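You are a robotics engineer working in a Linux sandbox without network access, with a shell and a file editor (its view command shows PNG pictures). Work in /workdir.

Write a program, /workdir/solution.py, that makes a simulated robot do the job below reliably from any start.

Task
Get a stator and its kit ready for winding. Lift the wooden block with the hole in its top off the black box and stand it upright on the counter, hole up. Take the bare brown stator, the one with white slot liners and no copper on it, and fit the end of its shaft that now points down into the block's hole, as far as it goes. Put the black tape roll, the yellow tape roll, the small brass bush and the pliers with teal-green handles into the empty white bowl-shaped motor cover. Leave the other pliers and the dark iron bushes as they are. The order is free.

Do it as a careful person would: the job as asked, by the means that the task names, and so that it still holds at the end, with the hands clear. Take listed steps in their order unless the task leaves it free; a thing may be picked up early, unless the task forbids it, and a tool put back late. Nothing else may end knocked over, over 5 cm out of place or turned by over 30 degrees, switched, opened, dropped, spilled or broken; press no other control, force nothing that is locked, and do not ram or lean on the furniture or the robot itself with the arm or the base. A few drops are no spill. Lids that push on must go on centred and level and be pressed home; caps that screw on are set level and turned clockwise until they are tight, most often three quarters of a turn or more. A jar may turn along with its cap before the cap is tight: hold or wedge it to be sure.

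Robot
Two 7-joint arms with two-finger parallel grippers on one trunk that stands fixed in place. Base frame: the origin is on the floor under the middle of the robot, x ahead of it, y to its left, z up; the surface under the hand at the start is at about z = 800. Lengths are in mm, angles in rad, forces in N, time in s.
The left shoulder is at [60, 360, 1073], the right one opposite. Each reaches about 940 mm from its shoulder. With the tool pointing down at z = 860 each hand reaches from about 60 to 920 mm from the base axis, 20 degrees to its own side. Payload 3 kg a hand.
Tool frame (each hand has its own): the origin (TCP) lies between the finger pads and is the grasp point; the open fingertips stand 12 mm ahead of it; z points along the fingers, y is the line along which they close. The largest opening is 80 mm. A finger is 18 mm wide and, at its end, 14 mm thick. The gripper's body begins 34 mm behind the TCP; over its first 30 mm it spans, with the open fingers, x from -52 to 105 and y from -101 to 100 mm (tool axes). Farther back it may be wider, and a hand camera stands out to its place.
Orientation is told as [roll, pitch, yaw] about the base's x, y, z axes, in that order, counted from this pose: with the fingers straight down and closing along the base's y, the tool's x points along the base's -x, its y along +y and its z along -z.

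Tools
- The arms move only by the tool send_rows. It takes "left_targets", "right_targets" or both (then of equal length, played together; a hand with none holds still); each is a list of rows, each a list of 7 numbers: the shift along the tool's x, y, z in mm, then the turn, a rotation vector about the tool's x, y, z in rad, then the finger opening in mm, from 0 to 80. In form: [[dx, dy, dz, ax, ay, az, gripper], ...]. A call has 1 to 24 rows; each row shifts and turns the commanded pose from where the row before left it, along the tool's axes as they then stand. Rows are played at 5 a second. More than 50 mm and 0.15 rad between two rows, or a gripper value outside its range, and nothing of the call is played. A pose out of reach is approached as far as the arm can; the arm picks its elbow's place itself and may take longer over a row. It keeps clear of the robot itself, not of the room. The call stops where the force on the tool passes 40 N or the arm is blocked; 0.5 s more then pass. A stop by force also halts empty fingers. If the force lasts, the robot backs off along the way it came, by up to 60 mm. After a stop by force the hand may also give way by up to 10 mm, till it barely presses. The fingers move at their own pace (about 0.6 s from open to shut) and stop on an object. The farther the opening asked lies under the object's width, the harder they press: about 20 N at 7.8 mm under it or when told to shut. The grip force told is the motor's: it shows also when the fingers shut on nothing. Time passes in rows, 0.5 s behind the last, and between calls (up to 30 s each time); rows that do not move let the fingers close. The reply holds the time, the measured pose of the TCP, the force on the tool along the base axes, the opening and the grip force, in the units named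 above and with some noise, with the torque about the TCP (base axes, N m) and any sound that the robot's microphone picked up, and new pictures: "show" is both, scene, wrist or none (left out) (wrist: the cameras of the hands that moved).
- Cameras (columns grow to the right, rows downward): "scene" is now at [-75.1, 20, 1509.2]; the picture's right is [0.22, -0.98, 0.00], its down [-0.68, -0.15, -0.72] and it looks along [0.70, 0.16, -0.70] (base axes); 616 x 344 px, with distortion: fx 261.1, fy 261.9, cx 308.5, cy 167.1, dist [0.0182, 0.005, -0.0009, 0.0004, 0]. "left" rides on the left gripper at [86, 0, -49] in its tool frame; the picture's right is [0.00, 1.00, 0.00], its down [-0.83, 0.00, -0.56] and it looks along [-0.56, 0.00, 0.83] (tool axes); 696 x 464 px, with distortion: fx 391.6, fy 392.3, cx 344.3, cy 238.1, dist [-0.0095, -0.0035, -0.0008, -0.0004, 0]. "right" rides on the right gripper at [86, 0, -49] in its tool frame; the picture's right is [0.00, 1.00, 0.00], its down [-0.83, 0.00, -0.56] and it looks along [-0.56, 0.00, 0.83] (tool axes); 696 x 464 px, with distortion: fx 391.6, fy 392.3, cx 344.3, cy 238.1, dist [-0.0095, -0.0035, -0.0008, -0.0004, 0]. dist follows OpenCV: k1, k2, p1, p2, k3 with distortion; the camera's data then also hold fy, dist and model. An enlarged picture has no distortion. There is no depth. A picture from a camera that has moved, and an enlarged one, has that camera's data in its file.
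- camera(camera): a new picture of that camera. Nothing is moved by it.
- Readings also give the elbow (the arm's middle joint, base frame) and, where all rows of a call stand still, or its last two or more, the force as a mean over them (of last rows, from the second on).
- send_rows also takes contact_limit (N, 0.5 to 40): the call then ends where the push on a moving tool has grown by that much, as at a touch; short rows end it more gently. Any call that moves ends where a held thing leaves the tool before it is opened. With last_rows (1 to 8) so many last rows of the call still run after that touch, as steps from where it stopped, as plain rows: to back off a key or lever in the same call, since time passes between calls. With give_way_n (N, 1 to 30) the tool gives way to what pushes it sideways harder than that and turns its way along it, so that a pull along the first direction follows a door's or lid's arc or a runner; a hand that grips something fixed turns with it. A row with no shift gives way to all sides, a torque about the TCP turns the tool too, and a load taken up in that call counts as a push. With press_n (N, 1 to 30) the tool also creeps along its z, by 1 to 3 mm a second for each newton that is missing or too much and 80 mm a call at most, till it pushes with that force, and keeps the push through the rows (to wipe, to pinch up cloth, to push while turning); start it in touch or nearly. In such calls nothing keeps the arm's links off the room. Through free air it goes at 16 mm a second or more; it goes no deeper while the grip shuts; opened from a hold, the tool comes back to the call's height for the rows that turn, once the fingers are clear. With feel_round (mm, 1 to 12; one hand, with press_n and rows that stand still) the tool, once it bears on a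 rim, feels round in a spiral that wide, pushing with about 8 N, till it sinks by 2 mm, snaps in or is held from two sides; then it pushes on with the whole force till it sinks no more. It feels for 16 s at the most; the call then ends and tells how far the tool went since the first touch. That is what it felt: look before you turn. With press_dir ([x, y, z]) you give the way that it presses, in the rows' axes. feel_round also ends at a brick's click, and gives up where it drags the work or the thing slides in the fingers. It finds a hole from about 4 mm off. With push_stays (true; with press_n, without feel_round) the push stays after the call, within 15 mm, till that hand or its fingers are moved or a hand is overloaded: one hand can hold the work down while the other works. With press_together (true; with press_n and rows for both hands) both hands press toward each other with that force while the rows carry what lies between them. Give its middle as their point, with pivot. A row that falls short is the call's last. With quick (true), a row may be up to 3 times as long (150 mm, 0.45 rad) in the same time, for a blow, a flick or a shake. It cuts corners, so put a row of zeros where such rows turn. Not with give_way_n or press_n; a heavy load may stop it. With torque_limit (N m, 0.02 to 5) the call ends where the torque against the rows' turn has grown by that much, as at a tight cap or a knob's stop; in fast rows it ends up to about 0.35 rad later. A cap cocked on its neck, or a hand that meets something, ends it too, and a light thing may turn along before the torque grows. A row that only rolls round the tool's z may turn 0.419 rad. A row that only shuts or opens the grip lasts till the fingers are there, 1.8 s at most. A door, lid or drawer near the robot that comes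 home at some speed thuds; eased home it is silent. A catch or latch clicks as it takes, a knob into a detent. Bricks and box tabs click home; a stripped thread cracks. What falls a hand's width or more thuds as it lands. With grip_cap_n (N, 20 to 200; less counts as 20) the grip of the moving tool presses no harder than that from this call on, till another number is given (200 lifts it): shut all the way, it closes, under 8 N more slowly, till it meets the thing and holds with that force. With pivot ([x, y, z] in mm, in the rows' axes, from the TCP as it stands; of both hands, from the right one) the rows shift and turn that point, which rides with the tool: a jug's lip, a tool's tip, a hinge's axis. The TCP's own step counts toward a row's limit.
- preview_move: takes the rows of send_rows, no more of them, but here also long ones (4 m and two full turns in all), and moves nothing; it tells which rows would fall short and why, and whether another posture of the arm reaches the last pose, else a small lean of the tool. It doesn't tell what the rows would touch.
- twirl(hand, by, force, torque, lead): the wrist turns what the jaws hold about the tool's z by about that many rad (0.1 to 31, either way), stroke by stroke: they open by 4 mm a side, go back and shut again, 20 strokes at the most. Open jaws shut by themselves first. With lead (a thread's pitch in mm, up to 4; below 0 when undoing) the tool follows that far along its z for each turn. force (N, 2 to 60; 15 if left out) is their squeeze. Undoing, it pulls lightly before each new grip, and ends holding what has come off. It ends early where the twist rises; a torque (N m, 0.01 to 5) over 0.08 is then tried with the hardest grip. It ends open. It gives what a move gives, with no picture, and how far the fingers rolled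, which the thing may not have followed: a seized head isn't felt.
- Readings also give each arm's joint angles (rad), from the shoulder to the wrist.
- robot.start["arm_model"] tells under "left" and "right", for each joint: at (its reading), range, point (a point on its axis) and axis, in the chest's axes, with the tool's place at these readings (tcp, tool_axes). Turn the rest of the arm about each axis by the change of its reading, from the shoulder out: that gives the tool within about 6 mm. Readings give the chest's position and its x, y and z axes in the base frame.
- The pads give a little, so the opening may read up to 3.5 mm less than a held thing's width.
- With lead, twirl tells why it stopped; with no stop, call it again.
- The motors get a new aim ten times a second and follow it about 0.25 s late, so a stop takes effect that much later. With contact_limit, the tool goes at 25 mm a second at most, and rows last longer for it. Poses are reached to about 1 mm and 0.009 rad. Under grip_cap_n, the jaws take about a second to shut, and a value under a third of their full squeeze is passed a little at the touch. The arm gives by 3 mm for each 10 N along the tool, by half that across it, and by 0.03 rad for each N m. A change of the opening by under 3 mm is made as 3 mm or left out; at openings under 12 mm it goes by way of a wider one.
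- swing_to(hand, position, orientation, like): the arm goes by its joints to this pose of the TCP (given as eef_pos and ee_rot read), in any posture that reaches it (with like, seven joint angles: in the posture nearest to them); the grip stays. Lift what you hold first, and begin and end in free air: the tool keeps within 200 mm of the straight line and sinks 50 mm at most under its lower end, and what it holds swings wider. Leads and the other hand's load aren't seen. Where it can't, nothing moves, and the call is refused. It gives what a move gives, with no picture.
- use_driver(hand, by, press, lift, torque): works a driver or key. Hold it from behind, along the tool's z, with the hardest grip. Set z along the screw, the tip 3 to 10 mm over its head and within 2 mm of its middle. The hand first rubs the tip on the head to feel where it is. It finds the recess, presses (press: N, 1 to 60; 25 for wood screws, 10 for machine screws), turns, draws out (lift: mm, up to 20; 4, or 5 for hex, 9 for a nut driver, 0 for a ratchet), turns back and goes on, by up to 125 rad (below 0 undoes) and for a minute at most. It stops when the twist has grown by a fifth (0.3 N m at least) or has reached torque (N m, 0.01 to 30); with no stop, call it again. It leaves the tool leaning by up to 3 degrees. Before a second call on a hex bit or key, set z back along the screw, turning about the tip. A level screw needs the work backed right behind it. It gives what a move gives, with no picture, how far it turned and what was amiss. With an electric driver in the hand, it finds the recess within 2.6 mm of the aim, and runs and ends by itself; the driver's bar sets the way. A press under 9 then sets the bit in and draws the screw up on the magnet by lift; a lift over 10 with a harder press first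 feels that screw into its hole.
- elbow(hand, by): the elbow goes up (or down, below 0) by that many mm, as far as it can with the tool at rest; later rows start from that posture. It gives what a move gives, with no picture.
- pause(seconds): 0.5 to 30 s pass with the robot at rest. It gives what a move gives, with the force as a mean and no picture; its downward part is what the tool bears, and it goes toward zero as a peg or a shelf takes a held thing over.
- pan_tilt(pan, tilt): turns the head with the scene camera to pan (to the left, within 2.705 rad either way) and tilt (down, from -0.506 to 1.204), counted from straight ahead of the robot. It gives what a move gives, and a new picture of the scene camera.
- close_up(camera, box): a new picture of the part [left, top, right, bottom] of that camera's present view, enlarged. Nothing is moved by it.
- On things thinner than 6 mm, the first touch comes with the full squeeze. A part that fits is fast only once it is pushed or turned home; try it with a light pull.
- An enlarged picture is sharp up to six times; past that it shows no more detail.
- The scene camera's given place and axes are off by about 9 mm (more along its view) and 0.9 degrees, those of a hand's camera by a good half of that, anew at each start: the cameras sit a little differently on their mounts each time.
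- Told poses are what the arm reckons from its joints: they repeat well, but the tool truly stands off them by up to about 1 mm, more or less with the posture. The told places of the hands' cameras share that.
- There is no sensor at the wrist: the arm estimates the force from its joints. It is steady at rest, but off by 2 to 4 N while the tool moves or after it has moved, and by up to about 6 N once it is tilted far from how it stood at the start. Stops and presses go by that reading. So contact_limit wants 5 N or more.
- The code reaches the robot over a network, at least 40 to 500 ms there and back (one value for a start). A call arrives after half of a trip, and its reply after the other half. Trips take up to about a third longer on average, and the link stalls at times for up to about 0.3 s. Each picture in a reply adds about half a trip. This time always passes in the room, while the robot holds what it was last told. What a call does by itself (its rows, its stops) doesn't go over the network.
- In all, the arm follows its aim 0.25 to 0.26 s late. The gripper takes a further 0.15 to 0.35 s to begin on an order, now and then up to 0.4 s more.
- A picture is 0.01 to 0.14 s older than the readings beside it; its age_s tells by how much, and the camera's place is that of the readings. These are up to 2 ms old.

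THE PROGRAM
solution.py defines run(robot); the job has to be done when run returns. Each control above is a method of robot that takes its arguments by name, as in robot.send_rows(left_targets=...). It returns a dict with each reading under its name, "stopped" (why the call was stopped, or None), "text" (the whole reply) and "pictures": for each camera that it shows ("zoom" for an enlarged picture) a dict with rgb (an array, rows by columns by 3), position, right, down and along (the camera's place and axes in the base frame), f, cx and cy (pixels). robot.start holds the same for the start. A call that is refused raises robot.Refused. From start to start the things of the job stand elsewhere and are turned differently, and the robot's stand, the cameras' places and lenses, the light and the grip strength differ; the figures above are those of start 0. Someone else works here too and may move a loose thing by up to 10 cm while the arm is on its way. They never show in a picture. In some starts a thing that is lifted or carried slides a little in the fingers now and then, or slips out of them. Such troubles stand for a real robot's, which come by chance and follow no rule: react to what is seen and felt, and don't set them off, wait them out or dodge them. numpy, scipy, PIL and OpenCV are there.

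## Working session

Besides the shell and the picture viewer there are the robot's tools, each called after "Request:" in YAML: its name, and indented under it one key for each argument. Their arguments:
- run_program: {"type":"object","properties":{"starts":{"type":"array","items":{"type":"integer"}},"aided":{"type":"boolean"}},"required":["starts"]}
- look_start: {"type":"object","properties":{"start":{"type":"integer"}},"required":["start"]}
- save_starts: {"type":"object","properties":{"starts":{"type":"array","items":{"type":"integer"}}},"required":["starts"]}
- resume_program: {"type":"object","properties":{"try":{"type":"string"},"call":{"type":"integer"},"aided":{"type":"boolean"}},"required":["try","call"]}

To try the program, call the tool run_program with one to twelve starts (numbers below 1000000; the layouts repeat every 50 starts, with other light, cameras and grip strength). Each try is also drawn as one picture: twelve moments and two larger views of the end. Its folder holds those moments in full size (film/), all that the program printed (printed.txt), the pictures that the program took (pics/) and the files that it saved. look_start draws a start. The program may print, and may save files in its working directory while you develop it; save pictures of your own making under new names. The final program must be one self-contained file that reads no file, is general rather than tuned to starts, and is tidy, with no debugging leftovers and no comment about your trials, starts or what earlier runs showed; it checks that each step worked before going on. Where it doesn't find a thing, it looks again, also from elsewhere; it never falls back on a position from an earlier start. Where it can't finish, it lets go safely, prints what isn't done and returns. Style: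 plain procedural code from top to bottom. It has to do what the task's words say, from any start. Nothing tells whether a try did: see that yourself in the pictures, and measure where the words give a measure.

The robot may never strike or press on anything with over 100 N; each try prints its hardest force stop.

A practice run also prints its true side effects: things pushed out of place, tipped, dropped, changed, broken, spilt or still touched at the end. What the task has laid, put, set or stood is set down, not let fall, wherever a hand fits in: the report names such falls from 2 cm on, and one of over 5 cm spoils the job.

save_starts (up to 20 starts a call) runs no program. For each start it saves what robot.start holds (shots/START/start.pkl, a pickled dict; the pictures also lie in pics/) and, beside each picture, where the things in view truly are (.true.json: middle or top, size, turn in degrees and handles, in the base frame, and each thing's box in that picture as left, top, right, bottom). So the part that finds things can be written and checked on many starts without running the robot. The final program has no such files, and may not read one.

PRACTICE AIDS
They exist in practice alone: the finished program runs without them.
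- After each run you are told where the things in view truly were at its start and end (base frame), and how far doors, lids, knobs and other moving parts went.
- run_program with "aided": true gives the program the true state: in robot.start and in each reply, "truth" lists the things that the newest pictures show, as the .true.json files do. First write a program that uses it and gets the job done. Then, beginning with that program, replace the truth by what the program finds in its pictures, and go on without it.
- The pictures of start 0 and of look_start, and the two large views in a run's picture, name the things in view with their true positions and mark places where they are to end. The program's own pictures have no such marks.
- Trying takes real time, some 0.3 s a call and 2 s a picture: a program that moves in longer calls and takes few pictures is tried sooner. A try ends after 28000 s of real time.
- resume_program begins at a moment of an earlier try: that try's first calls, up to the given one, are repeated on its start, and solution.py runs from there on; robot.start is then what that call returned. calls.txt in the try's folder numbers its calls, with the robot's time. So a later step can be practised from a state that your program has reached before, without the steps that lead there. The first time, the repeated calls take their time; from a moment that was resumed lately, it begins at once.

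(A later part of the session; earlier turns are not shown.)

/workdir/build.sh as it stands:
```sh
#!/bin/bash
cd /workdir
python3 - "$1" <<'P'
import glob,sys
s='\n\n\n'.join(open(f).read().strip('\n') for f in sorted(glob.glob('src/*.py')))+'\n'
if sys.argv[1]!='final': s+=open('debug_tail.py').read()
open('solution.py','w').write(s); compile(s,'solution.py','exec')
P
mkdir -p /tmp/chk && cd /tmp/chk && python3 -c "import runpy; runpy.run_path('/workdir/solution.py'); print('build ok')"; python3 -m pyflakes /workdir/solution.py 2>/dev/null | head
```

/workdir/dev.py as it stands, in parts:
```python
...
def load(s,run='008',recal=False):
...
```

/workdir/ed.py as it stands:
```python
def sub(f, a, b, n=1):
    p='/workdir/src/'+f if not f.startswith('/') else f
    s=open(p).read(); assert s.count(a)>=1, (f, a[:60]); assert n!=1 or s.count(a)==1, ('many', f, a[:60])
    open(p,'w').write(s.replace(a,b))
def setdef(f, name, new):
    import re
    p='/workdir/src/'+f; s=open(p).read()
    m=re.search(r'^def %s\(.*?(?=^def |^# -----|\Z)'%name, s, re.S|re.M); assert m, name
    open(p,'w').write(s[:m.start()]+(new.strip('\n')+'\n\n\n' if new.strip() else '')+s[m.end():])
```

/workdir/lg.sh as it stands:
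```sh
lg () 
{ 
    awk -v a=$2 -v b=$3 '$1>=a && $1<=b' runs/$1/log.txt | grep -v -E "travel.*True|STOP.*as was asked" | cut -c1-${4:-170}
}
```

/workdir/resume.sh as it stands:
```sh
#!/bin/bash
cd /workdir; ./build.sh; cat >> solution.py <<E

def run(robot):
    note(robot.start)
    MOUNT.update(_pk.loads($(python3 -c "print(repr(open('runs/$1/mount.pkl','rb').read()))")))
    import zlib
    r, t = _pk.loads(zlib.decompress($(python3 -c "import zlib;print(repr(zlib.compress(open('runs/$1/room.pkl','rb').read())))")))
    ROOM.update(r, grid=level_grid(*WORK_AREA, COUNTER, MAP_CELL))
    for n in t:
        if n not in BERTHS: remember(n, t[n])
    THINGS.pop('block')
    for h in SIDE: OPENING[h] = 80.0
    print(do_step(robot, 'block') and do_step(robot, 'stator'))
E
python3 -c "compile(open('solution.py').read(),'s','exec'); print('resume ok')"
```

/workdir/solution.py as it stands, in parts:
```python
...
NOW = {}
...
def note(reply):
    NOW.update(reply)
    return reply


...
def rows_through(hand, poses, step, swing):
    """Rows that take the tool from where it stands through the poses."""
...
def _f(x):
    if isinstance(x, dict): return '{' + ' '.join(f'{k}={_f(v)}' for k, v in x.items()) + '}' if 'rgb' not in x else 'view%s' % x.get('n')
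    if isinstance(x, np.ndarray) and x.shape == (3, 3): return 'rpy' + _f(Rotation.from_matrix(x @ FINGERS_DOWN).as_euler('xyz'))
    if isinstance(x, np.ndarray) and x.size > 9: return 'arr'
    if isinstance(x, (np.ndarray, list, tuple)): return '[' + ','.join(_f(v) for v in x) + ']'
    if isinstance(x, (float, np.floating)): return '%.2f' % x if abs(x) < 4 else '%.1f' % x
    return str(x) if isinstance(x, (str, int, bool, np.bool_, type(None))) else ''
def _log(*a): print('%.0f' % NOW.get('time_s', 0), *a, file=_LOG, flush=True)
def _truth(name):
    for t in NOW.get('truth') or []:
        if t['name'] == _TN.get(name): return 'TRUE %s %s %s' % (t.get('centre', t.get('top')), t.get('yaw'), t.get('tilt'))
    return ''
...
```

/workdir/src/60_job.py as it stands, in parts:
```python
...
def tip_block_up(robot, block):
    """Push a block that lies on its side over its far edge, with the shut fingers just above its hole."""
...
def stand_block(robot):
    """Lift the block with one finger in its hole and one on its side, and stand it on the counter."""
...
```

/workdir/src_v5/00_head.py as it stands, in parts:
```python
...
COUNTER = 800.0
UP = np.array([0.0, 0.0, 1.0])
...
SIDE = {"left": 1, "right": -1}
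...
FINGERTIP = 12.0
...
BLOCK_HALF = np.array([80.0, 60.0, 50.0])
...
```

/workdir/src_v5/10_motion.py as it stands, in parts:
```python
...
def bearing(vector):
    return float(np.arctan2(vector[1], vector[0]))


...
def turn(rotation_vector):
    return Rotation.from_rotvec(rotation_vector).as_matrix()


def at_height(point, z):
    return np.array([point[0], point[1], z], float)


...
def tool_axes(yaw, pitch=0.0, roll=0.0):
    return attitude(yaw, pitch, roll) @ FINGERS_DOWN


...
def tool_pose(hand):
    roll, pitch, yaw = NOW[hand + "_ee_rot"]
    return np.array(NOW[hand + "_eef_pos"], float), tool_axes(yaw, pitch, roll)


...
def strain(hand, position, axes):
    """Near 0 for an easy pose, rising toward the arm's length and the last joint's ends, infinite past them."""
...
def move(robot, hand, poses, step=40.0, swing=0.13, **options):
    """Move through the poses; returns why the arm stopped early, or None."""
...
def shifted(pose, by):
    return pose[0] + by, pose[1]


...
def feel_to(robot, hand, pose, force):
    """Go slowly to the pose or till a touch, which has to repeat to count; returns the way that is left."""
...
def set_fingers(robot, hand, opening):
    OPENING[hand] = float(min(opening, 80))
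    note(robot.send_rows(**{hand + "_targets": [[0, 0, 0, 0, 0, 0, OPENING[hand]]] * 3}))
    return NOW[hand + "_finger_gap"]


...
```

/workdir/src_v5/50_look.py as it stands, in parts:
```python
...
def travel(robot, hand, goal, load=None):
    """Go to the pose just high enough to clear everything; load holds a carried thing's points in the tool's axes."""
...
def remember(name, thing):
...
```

```bash
cd /workdir && source lg.sh; lg 026_start119 0 365 165 | grep -v -E "set_fingers|plan_" | head -34; python3 - <<'P'
import pickle,glob
last=None
for f in sorted(glob.glob('runs/026_start119/view*.pkl')):
    for t in pickle.load(open(f,'rb'))['truth']:
        if 'ballast' in t['name'] and t['centre']!=last: last=t['centre']; print(f[-7:-4],t)
P
```

```text
225 find [[view1,view3],block] -> {score=0.30 at=[428.0,-250.1,860.0] axis=[-0.98,-0.20,0.00] yaw=1.78} TRUE [478.0, -241.0, 860.0] -78.0 90
242 feel_to [right,[[405.5,-254.8,916.0],rpy[0.00,0.00,0.20]],8] -> 0.47 [405.9,-255.0,915.8] F[-1.20,-0.90,3.20] gap 0.0
248   MOVED wooden stator stand [478.0,-241.0,860.0] [499.0,-237.0,860.0] -78.0 90 
251 stand_block [] -> False 
260 find [[view4,view6],block] -> {score=0.41 at=[449.1,-246.3,860.0] axis=[-0.98,-0.20,0.00] yaw=1.78} TRUE [499.0, -237.0, 860.0] -78.0 90
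280 feel_to [right,[[426.6,-250.9,916.0],rpy[0.00,0.00,0.20]],8] -> 0.75 [425.9,-251.3,915.9] F[-1.00,-0.50,1.20] gap 0.0
286   MOVED wooden stator stand [499.0,-237.0,860.0] [523.0,-232.0,860.0] -78.0 90 
289 stand_block [] -> False 
298 find [[view7,view9],block] -> {score=0.43 at=[474.1,-242.4,860.0] axis=[-0.98,-0.20,0.00] yaw=1.78} TRUE [523.0, -232.0, 860.0] -78.0 90
317 feel_to [right,[[451.6,-247.1,916.0],rpy[0.00,0.00,0.20]],8] -> 1.09 [452.0,-247.2,917.0] F[-0.60,-0.50,2.40] gap 0.0
323   MOVED wooden stator stand [523.0,-232.0,860.0] [596.0,-218.0,878.0] -80.0 50 
323   MOVED black ballast box [661.0,-230.0,827.0] [702.0,-223.0,827.0] -80.0 0 
325   MOVED black ballast box [702.0,-223.0,827.0] [711.0,-222.0,827.0] -80.0 0 
326 stand_block [] -> False 
335 find [[view10,view12],block] -> {score=0.62 at=[565.8,-223.3,915.7] axis=[-0.63,-0.12,0.76] yaw=1.75} TRUE [598.0, -217.0, 877.0] -80.0 39
352 find_again [view13,block] -> {score=0.52 at=[566.2,-222.8,916.0] axis=[-0.63,-0.12,0.76] yaw=1.75} TRUE [598.0, -217.0, 877.0] -80.0 39
358 feel_to [right,[[564.0,-223.6,974.2],rpy[-0.70,-0.00,1.75]],12] -> 1.41 [564.3,-223.8,975.6] F[0.10,-1.80,1.20] gap 58.0
358 find_again [view14,block] -> {score=0.41 at=[566.4,-223.1,916.2] axis=[-0.63,-0.12,0.76] yaw=1.75} TRUE [598.0, -217.0, 877.0] -80.0 39
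360 feel_to [right,[[581.3,-220.5,953.7],rpy[-0.70,-0.00,1.75]],12] -> 0.44 [581.5,-220.9,953.8] F[-0.40,0.50,-0.80] gap 58.0
363 feel_to [right,[[599.0,-217.3,932.3],rpy[-0.70,-0.00,1.75]],7] -> 0.59 [599.3,-216.8,932.1] F[0.10,0.50,-0.60] gap 58.0
364 take [block] -> right 
001 {'name': 'black ballast box', 'centre': [661.0, -230.0, 827.0], 'size': [160.0, 115.0, 55.0], 'yaw': -90.0, 'tilt': 0, 'foot_top_z': [800.0, 855.0]}
011 {'name': 'black ballast box', 'centre': [711.0, -222.0, 827.0], 'size': [160.0, 115.0, 55.0], 'yaw': -80.0, 'tilt': 0, 'foot_top_z': [800.0, 855.0]}
```

```bash
cd /workdir && python3 - <<'P'
from ed import *
setdef('60_job.py','tip_block_up','''def tip_block_up(robot, block):
    """Roll a block that lies on its side over its far edge: press on it above that edge and draw it along."""
    out = block["axis"]
    edge = at_height(block["at"] - 2 * BLOCK_HALF[2] * out, COUNTER)
    lever = 2 * BLOCK_HALF[1] * UP + 15 * out
    start = edge + lever - 8 * out + FINGERTIP * UP
    arc = [turn(angle * np.cross(out, UP)) @ (lever - np.interp(angle, (0.3, 0.75), (6, 1)) * UP) - lever
           for angle in np.linspace(0, 0.85, 18)]
    ways = itertools.product(SIDE, (tool_axes(bearing(out)), tool_axes(bearing(-out))))
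    hand, axes = min(ways, key=lambda way: sum(strain(way[0], start + by, way[1]) for by in arc))
    if travel(robot, hand, (start + 20 * UP, axes)):
        set_fingers(robot, hand, 0)
        if feel_to(robot, hand, (start - 4 * UP, axes), 7) < 8:
            move(robot, hand, [shifted(tool_pose(hand), by) for by in arc], step=5)
        move(robot, hand, [shifted(tool_pose(hand), 110 * UP)], step=15)
    remember("block", None)
''')
P
./resume.sh 024_start119
```

```text
build ok
resume ok
```

Request:
resume_program:
  try: "024_start119"
  call: 99
  aided: true

```text
start 119: the program ran to its end; ended at 383 s after 69 calls; force stops 0; side effects: none; picture: runs/027_start119/film.png
truly, at the start (base frame, mm): wooden stator stand middle [660.0, -230.0, 905.0], turned -90.0 degrees; bare stator middle [442.0, 90.0, 866.0], turned -82.0 degrees; stator stand hole top [660.0, -230.0, 924.0], turned -90.0 degrees; insulating tape roll middle [557.0, 331.0, 809.0], turned -90.0 degrees; spare cover top [690.0, 70.0, 807.0], turned -90.0 degrees; yellow tape roll middle [540.0, 210.0, 809.0], turned -90.0 degrees; brass shaft bush middle [605.0, -47.0, 807.0], turned -153.0 degrees; teal nose pliers middle [500.0, 365.0, 808.0], turned -5.0 degrees; gold fan motor shaft middle [685.0, 302.0, 879.0], turned to 0.0 degrees (shut 0.0, open 360.0); gold fan motor middle [685.0, 302.0, 833.0], turned -70.0 degrees; slate fan motor shaft middle [668.0, 505.0, 920.0], turned to 0.0 degrees (shut 0.0, open 360.0); wound stator middle [856.0, 151.0, 879.0], turned -80.0 degrees; threading wire middle [743.0, 179.0, 805.0], turned -90.0 degrees; spare motor cover middle [690.0, 70.0, 833.0], turned -90.0 degrees; wound stator middle [852.0, 342.0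, 879.0], turned -80.0 degrees; cardboard sheet middle [772.0, 212.0, 801.0], turned -90.0 degrees
truly, at the end (base frame, mm): wooden stator stand middle [501.0, -215.0, 850.0], turned -90.0 degrees; bare stator middle [502.0, -214.0, 931.0], turned -148.0 degrees; stator stand hole top [501.0, -215.0, 869.0], turned -90.0 degrees; insulating tape roll middle [674.0, 82.0, 826.0], turned -17.0 degrees; spare cover top [692.0, 69.0, 807.0], turned -90.0 degrees; yellow tape roll middle [708.0, 43.0, 823.0], turned -38.0 degrees; teal nose pliers middle [500.0, 365.0, 808.0], turned -5.0 degrees; bottle cap middle [497.0, 647.0, 1093.0], turned -30.0 degrees; black ballast box middle [661.0, -230.0, 827.0], turned -90.0 degrees; water bottle middle [497.0, 647.0, 949.0], turned -30.0 degrees; brown fan motor shaft middle [849.0, -135.0, 895.0], turned to 0.0 degrees (shut 0.0, open 360.0); tool drawer middle [541.0, -174.0, 677.0], slid to 0.0 (shut 0.0, open 300.0); slate fan motor shaft middle [668.0, 505.0, 920.0], turned to 0.0 degrees (shut 0.0, open 360.0); spare motor cover middle [692.0, 69.0, 833.0], turned -90.0 degrees; brown fan motor middle [849.0, -135.0, 842.0], turned -90.0 degrees; teal nose pliers handle middle [483.0, 388.0, 816.0], turned to 1.0 degrees (shut 0.0, open 34.0)
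truly, parts that move: gold fan motor shaft turns from 0 (shut) to 360 (open) degrees: 0 at the start, 0 to 0 on the way, 0 at the end; slate fan motor shaft turns from 0 (shut) to 360 (open) degrees: 0 at the start, 0 to 0 on the way, 0 at the end; brown fan motor shaft turns from 0 (shut) to 360 (open) degrees: 0 at the start, 0 to 0 on the way, 0 at the end; tool drawer slides from 0 (shut) to 300 (open) mm: 0 at the start, 0 to 0 on the way, 0 at the end; teal nose pliers handle turns from 0 (shut) to 34 (open) degrees: 1 at the start, 1 to 1 on the way, 1 at the end; capacitor drawer slides from 0 (shut) to 300 (open) mm: 0 at the start, 0 to 0 on the way, 0 at the end; red nose pliers handle turns from 0 (shut) to 34 (open) degrees: 2 at the start, 2 to 2 on the way, 2 at the end
The block slipped out of the fingers.
True
```

```bash
cd /workdir; source lg.sh; lg 027_start119 0 325 150 | grep -E "MOVED|SLID|FREE|find \[|stand_block|STOP" | head -18; ./resume.sh 021_start57
```

```text
225 find [[view1,view3],block] -> {score=0.31 at=[428.0,-250.1,860.0] axis=[-0.98,-0.20,0.00] yaw=1.78} TRUE [478.0, -241.0, 860.0] -78.0 90
251   MOVED wooden stator stand [478.0,-241.0,860.0] [515.0,-233.0,877.0] -78.0 59 
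254   MOVED wooden stator stand [515.0,-233.0,877.0] [538.0,-229.0,877.0] -78.0 42 
256 stand_block [] -> False 
265 find [[view4,view6],block] -> {score=0.63 at=[504.6,-235.5,914.5] axis=[-0.66,-0.13,0.74] yaw=1.77} TRUE [538.0, -229.0, 877.0] -78.0 42
298   SLID wooden stator stand [-0.98,-36.5,41.4] [-4.4,-11.5,63.1] -91.0 0 [510.0,-216.0,850.0]
300   STOP left stopped in row 11 (left hand): the held thing left the tool; the commanded pose is now the [520.2,-209.6,912.9] [0.4, 0.8, 0.6]
302   FREE wooden stator stand [510.0,-216.0,850.0] -91.0 0
303 stand_block [] -> False 
317 find [[view9,view11],block] -> {score=0.59 at=[509.7,-216.6,900.0] axis=[0.00,0.00,1.00] yaw=1.56} TRUE [510.0, -216.0, 850.0] -91.0 0
build ok
resume ok
```

Request:
resume_program:
  try: "021_start57"
  call: 187
  aided: true

```text
start 57: the program ran to its end; ended at 581 s after 78 calls; force stops 0; side effects: none; picture: runs/028_start57/film.png
truly, at the start (base frame, mm): wooden stator stand middle [610.0, -230.0, 905.0], turned -90.0 degrees; bare stator middle [392.0, 90.0, 866.0], turned -82.0 degrees; stator stand hole top [610.0, -230.0, 924.0], turned -90.0 degrees; insulating tape roll middle [507.0, 331.0, 809.0], turned -90.0 degrees; spare cover top [640.0, 70.0, 807.0], turned -90.0 degrees; yellow tape roll middle [490.0, 210.0, 809.0], turned -90.0 degrees; brass shaft bush middle [530.0, 83.0, 807.0], turned 33.0 degrees; teal nose pliers middle [450.0, 365.0, 808.0], turned -5.0 degrees; slate fan motor shaft middle [618.0, 505.0, 920.0], turned to 0.0 degrees (shut 0.0, open 360.0); bottle cap middle [447.0, 647.0, 1093.0], turned -30.0 degrees; gold fan motor shaft middle [635.0, 302.0, 879.0], turned to 0.0 degrees (shut 0.0, open 360.0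); brown fan motor shaft middle [799.0, -135.0, 895.0], turned to 0.0 degrees (shut 0.0, open 360.0); gold fan motor middle [635.0, 302.0, 833.0], turned -70.0 degrees; slate fan motor middle [618.0, 505.0, 833.0], turned -40.0 degrees; black ballast box middle [610.0, -230.0, 827.0], turned -90.0 degrees; wound stator middle [802.0, 342.0, 879.0], turned -80.0 degrees
truly, at the end (base frame, mm): wooden stator stand middle [452.0, -179.0, 850.0], turned -90.0 degrees; bare stator middle [452.0, -179.0, 931.0], turned -177.0 degrees; stator stand hole top [452.0, -179.0, 869.0], turned -90.0 degrees; insulating tape roll middle [632.0, 48.0, 826.0], turned 90.0 degrees; spare cover top [640.0, 70.0, 807.0], turned -90.0 degrees; yellow tape roll middle [645.0, 100.0, 823.0], turned 176.0 degrees; brass shaft bush middle [673.0, 69.0, 820.0], turned -130.0 degrees; teal nose pliers middle [450.0, 366.0, 808.0], turned -3.0 degrees; black ballast box middle [610.0, -230.0, 827.0], turned -90.0 degrees; brown fan motor shaft middle [799.0, -135.0, 895.0], turned to 0.0 degrees (shut 0.0, open 360.0); spare motor cover middle [640.0, 70.0, 833.0], turned -90.0 degrees; tool drawer middle [491.0, -174.0, 677.0], slid to 0.0 (shut 0.0, open 300.0); brown fan motor middle [799.0, -135.0, 842.0], turned -90.0 degrees
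truly, parts that move: slate fan motor shaft turns from 0 (shut) to 360 (open) degrees: 0 at the start, 0 to 0 on the way, 0 at the end; gold fan motor shaft turns from 0 (shut) to 360 (open) degrees: 0 at the start, 0 to 0 on the way, 0 at the end; brown fan motor shaft turns from 0 (shut) to 360 (open) degrees: 0 at the start, 0 to 0 on the way, 0 at the end; teal nose pliers handle turns from 0 (shut) to 34 (open) degrees: 1 at the start, 0.3 to 1 on the way, 0.3 at the end; red nose pliers handle turns from 0 (shut) to 34 (open) degrees: 2 at the start, 2 to 2 on the way, 2 at the end; pink combination pliers handle turns from 0 (shut) to 34 (open) degrees: 5 at the start, 5 to 5 on the way, 5 at the end; capacitor drawer slides from 0 (shut) to 300 (open) mm: 0 at the start, 0 to 0 on the way, 0 at the end; bearing drawer slides from 0 (shut) to 300 (open) mm: 0 at the start, 0 to 0 on the way, 0 at the end
True
```

```bash
cd /workdir && source lg.sh; lg 028_start57 0 530 130 | grep -E "MOVED|SLID|stand_block" | head -10; rm -rf src_v6; cp -r src src_v6; awk 'length>120 {print FILENAME": "FNR": "length}' src/*.py; ./build.sh
```

```text
418   MOVED wooden stator stand [426.0,-199.0,860.0] [462.0,-200.0,877.0] -91.0 61 
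421   MOVED wooden stator stand [462.0,-200.0,877.0] [419.0,-199.0,860.0] -90.0 90 
423 stand_block [] -> False 
453   MOVED wooden stator stand [419.0,-199.0,860.0] [448.0,-199.0,875.0] -90.0 66 
456   MOVED wooden stator stand [448.0,-199.0,875.0] [404.0,-201.0,860.0] -89.0 90 
458 stand_block [] -> False 
491   MOVED wooden stator stand [404.0,-201.0,860.0] [443.0,-200.0,877.0] -89.0 59 
494   MOVED wooden stator stand [443.0,-200.0,877.0] [467.0,-200.0,877.0] -89.0 41 
497   MOVED wooden stator stand [467.0,-200.0,877.0] [482.0,-199.0,873.0] -90.0 29 
497 stand_block [] -> False 
build ok
```

```bash
cd /workdir && python3 - <<'P'
from ed import *
sub('60_job.py','lever = 2 * BLOCK_HALF[1] * UP + 15 * out','lever = 2 * BLOCK_HALF[1] * UP + 19 * out')
sub('60_job.py','edge + lever - 8 * out + FINGERTIP * UP','edge + lever - 5 * out + FINGERTIP * UP')
sub('60_job.py','(0.3, 0.75), (6, 1))','(0.4, 0.85), (7.5, 4))')
P
./resume.sh 021_start57; cat >> solution.py <<'P'
_m = move
def move(robot, hand, poses, step=40.0, swing=0.13, **o):
    if step != 5: return _m(robot, hand, poses, step, swing, **o)
    rows = rows_through(hand, poses, 8, swing); _log('START', _f(tool_pose(hand)[0]), NOW[hand + '_contact_force'], len(rows))
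    for i in range(0, len(rows), 2):
        r = note(robot.send_rows(**{hand + '_targets': rows[i:i + 2]})); _log('ARC', i + 1, _f(tool_pose(hand)[0]), _f(poses[min(i + 1, 17)][0]), NOW[hand + '_contact_force'], _truth('block'), r['stopped'])
def do_step(robot, name): stand_block(robot)
P
```

```text
build ok
resume ok
```

Request:
resume_program:
  try: "021_start57"
  call: 187
  aided: true

```text
start 57: the program ran to its end; ended at 424 s after 20 calls; force stops 0; side effects: none; picture: runs/029_start57/film.png
truly, at the start (base frame, mm): wooden stator stand middle [610.0, -230.0, 905.0], turned -90.0 degrees; bare stator middle [392.0, 90.0, 866.0], turned -82.0 degrees; stator stand hole top [610.0, -230.0, 924.0], turned -90.0 degrees; insulating tape roll middle [507.0, 331.0, 809.0], turned -90.0 degrees; spare cover top [640.0, 70.0, 807.0], turned -90.0 degrees; yellow tape roll middle [490.0, 210.0, 809.0], turned -90.0 degrees; brass shaft bush middle [530.0, 83.0, 807.0], turned 33.0 degrees; teal nose pliers middle [450.0, 365.0, 808.0], turned -5.0 degrees; slate fan motor shaft middle [618.0, 505.0, 920.0], turned to 0.0 degrees (shut 0.0, open 360.0); bottle cap middle [447.0, 647.0, 1093.0], turned -30.0 degrees; gold fan motor shaft middle [635.0, 302.0, 879.0], turned to 0.0 degrees (shut 0.0, open 360.0); brown fan motor shaft middle [799.0, -135.0, 895.0], turned to 0.0 degrees (shut 0.0, open 360.0); gold fan motor middle [635.0, 302.0, 833.0], turned -70.0 degrees; slate fan motor middle [618.0, 505.0, 833.0], turned -40.0 degrees; black ballast box middle [610.0, -230.0, 827.0], turned -90.0 degrees; wound stator middle [802.0, 342.0, 879.0], turned -80.0 degrees
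truly, at the end (base frame, mm): wooden stator stand middle [496.0, -200.0, 875.0], turned -91.0 degrees; bare stator middle [392.0, 90.0, 866.0], turned -82.0 degrees; stator stand hole top [485.0, -200.0, 891.0], turned -91.0 degrees; insulating tape roll middle [632.0, 48.0, 826.0], turned 90.0 degrees; spare cover top [640.0, 70.0, 807.0], turned -90.0 degrees; yellow tape roll middle [645.0, 100.0, 823.0], turned 176.0 degrees; brass shaft bush middle [673.0, 69.0, 820.0], turned -130.0 degrees; teal nose pliers middle [450.0, 366.0, 808.0], turned -3.0 degrees; black ballast box middle [611.0, -230.0, 827.0], turned -90.0 degrees; bottle cap middle [447.0, 647.0, 1093.0], turned -30.0 degrees; brown fan motor shaft middle [799.0, -135.0, 895.0], turned to 0.0 degrees (shut 0.0, open 360.0); brown fan motor middle [799.0, -135.0, 842.0], turned -90.0 degrees; spare motor cover middle [640.0, 70.0, 833.0], turned -90.0 degrees; tool drawer middle [491.0, -174.0, 677.0], slid to 0.0 (shut 0.0, open 300.0); water bottle middle [447.0, 647.0, 949.0], turned -30.0 degrees; slate fan motor shaft middle [618.0, 505.0, 920.0], turned to 0.0 degrees (shut 0.0, open 360.0)
truly, parts that move: slate fan motor shaft turns from 0 (shut) to 360 (open) degrees: 0 at the start, 0 to 0 on the way, 0 at the end; gold fan motor shaft turns from 0 (shut) to 360 (open) degrees: 0 at the start, 0 to 0 on the way, 0 at the end; brown fan motor shaft turns from 0 (shut) to 360 (open) degrees: 0 at the start, 0 to 0 on the way, 0 at the end; tool drawer slides from 0 (shut) to 300 (open) mm: 0 at the start, 0 to 0 on the way, 0 at the end; teal nose pliers handle turns from 0 (shut) to 34 (open) degrees: 0.3 at the start, 0.3 to 0.3 on the way, 0.3 at the end; red nose pliers handle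 turns from 0 (shut) to 34 (open) degrees: 2 at the start, 2 to 2 on the way, 2 at the end; capacitor drawer slides from 0 (shut) to 300 (open) mm: 0 at the start, 0 to 0 on the way, 0 at the end
None
```

```bash
cd /workdir && grep -E "START|ARC|find \[" runs/029_start57/log.txt | cut -c1-150; grep MOVED runs/029_start57/log.txt | tail -1
```

```text
396 find [[view1,view3],block] -> {score=0.33 at=[377.0,-199.5,860.0] axis=[-1.00,0.02,0.00] yaw=1.55} TRUE [426.0, -199.0, 860.0] -91.0 90
412 START [464.0,-201.1,931.9] [-0.3, 0.6, 0.3] 18
413 ARC 1 [469.1,-201.0,932.6] [469.6,-201.2,925.2] [-7.2, -2.0, 19.9] TRUE [428.0, -199.0, 862.0] -91.0 88 None
414 ARC 3 [481.4,-201.1,933.5] [481.0,-201.5,926.0] [-3.8, -2.1, 17.8] TRUE [435.0, -199.0, 867.0] -91.0 82 None
415 ARC 5 [493.7,-201.1,933.3] [492.4,-201.7,925.6] [-1.9, 0.0, 17.4] TRUE [442.0, -199.0, 870.0] -91.0 76 None
416 ARC 7 [505.1,-201.3,931.8] [503.7,-201.9,924.1] [-1.0, -0.1, 16.5] TRUE [449.0, -200.0, 873.0] -91.0 71 None
417 ARC 9 [517.2,-201.5,928.8] [515.0,-202.2,921.8] [1.1, 1.2, 14.4] TRUE [456.0, -200.0, 876.0] -91.0 65 None
418 ARC 11 [528.8,-201.4,925.2] [526.2,-202.4,918.7] [3.1, 0.7, 13.0] TRUE [464.0, -200.0, 877.0] -91.0 59 None
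419 ARC 13 [539.9,-201.6,920.3] [537.1,-202.6,914.5] [3.9, 1.4, 9.6] TRUE [472.0, -200.0, 878.0] -91.0 53 None
420 ARC 15 [550.5,-201.7,914.0] [547.6,-202.8,909.2] [5.2, 0.8, 7.3] TRUE [480.0, -200.0, 878.0] -91.0 47 None
421 ARC 17 [559.6,-203.4,906.6] [557.6,-203.0,902.7] [5.0, 0.9, 5.3] TRUE [486.0, -200.0, 877.0] -91.0 42 None
424   MOVED wooden stator stand [486.0,-200.0,877.0] [496.0,-200.0,875.0] -91.0 35 
```

```bash
cd /workdir && rm -rf src_v6; cp -r src src_v6; ./build.sh; grep -c "ARC" solution.py
```

```text
build ok
0
```

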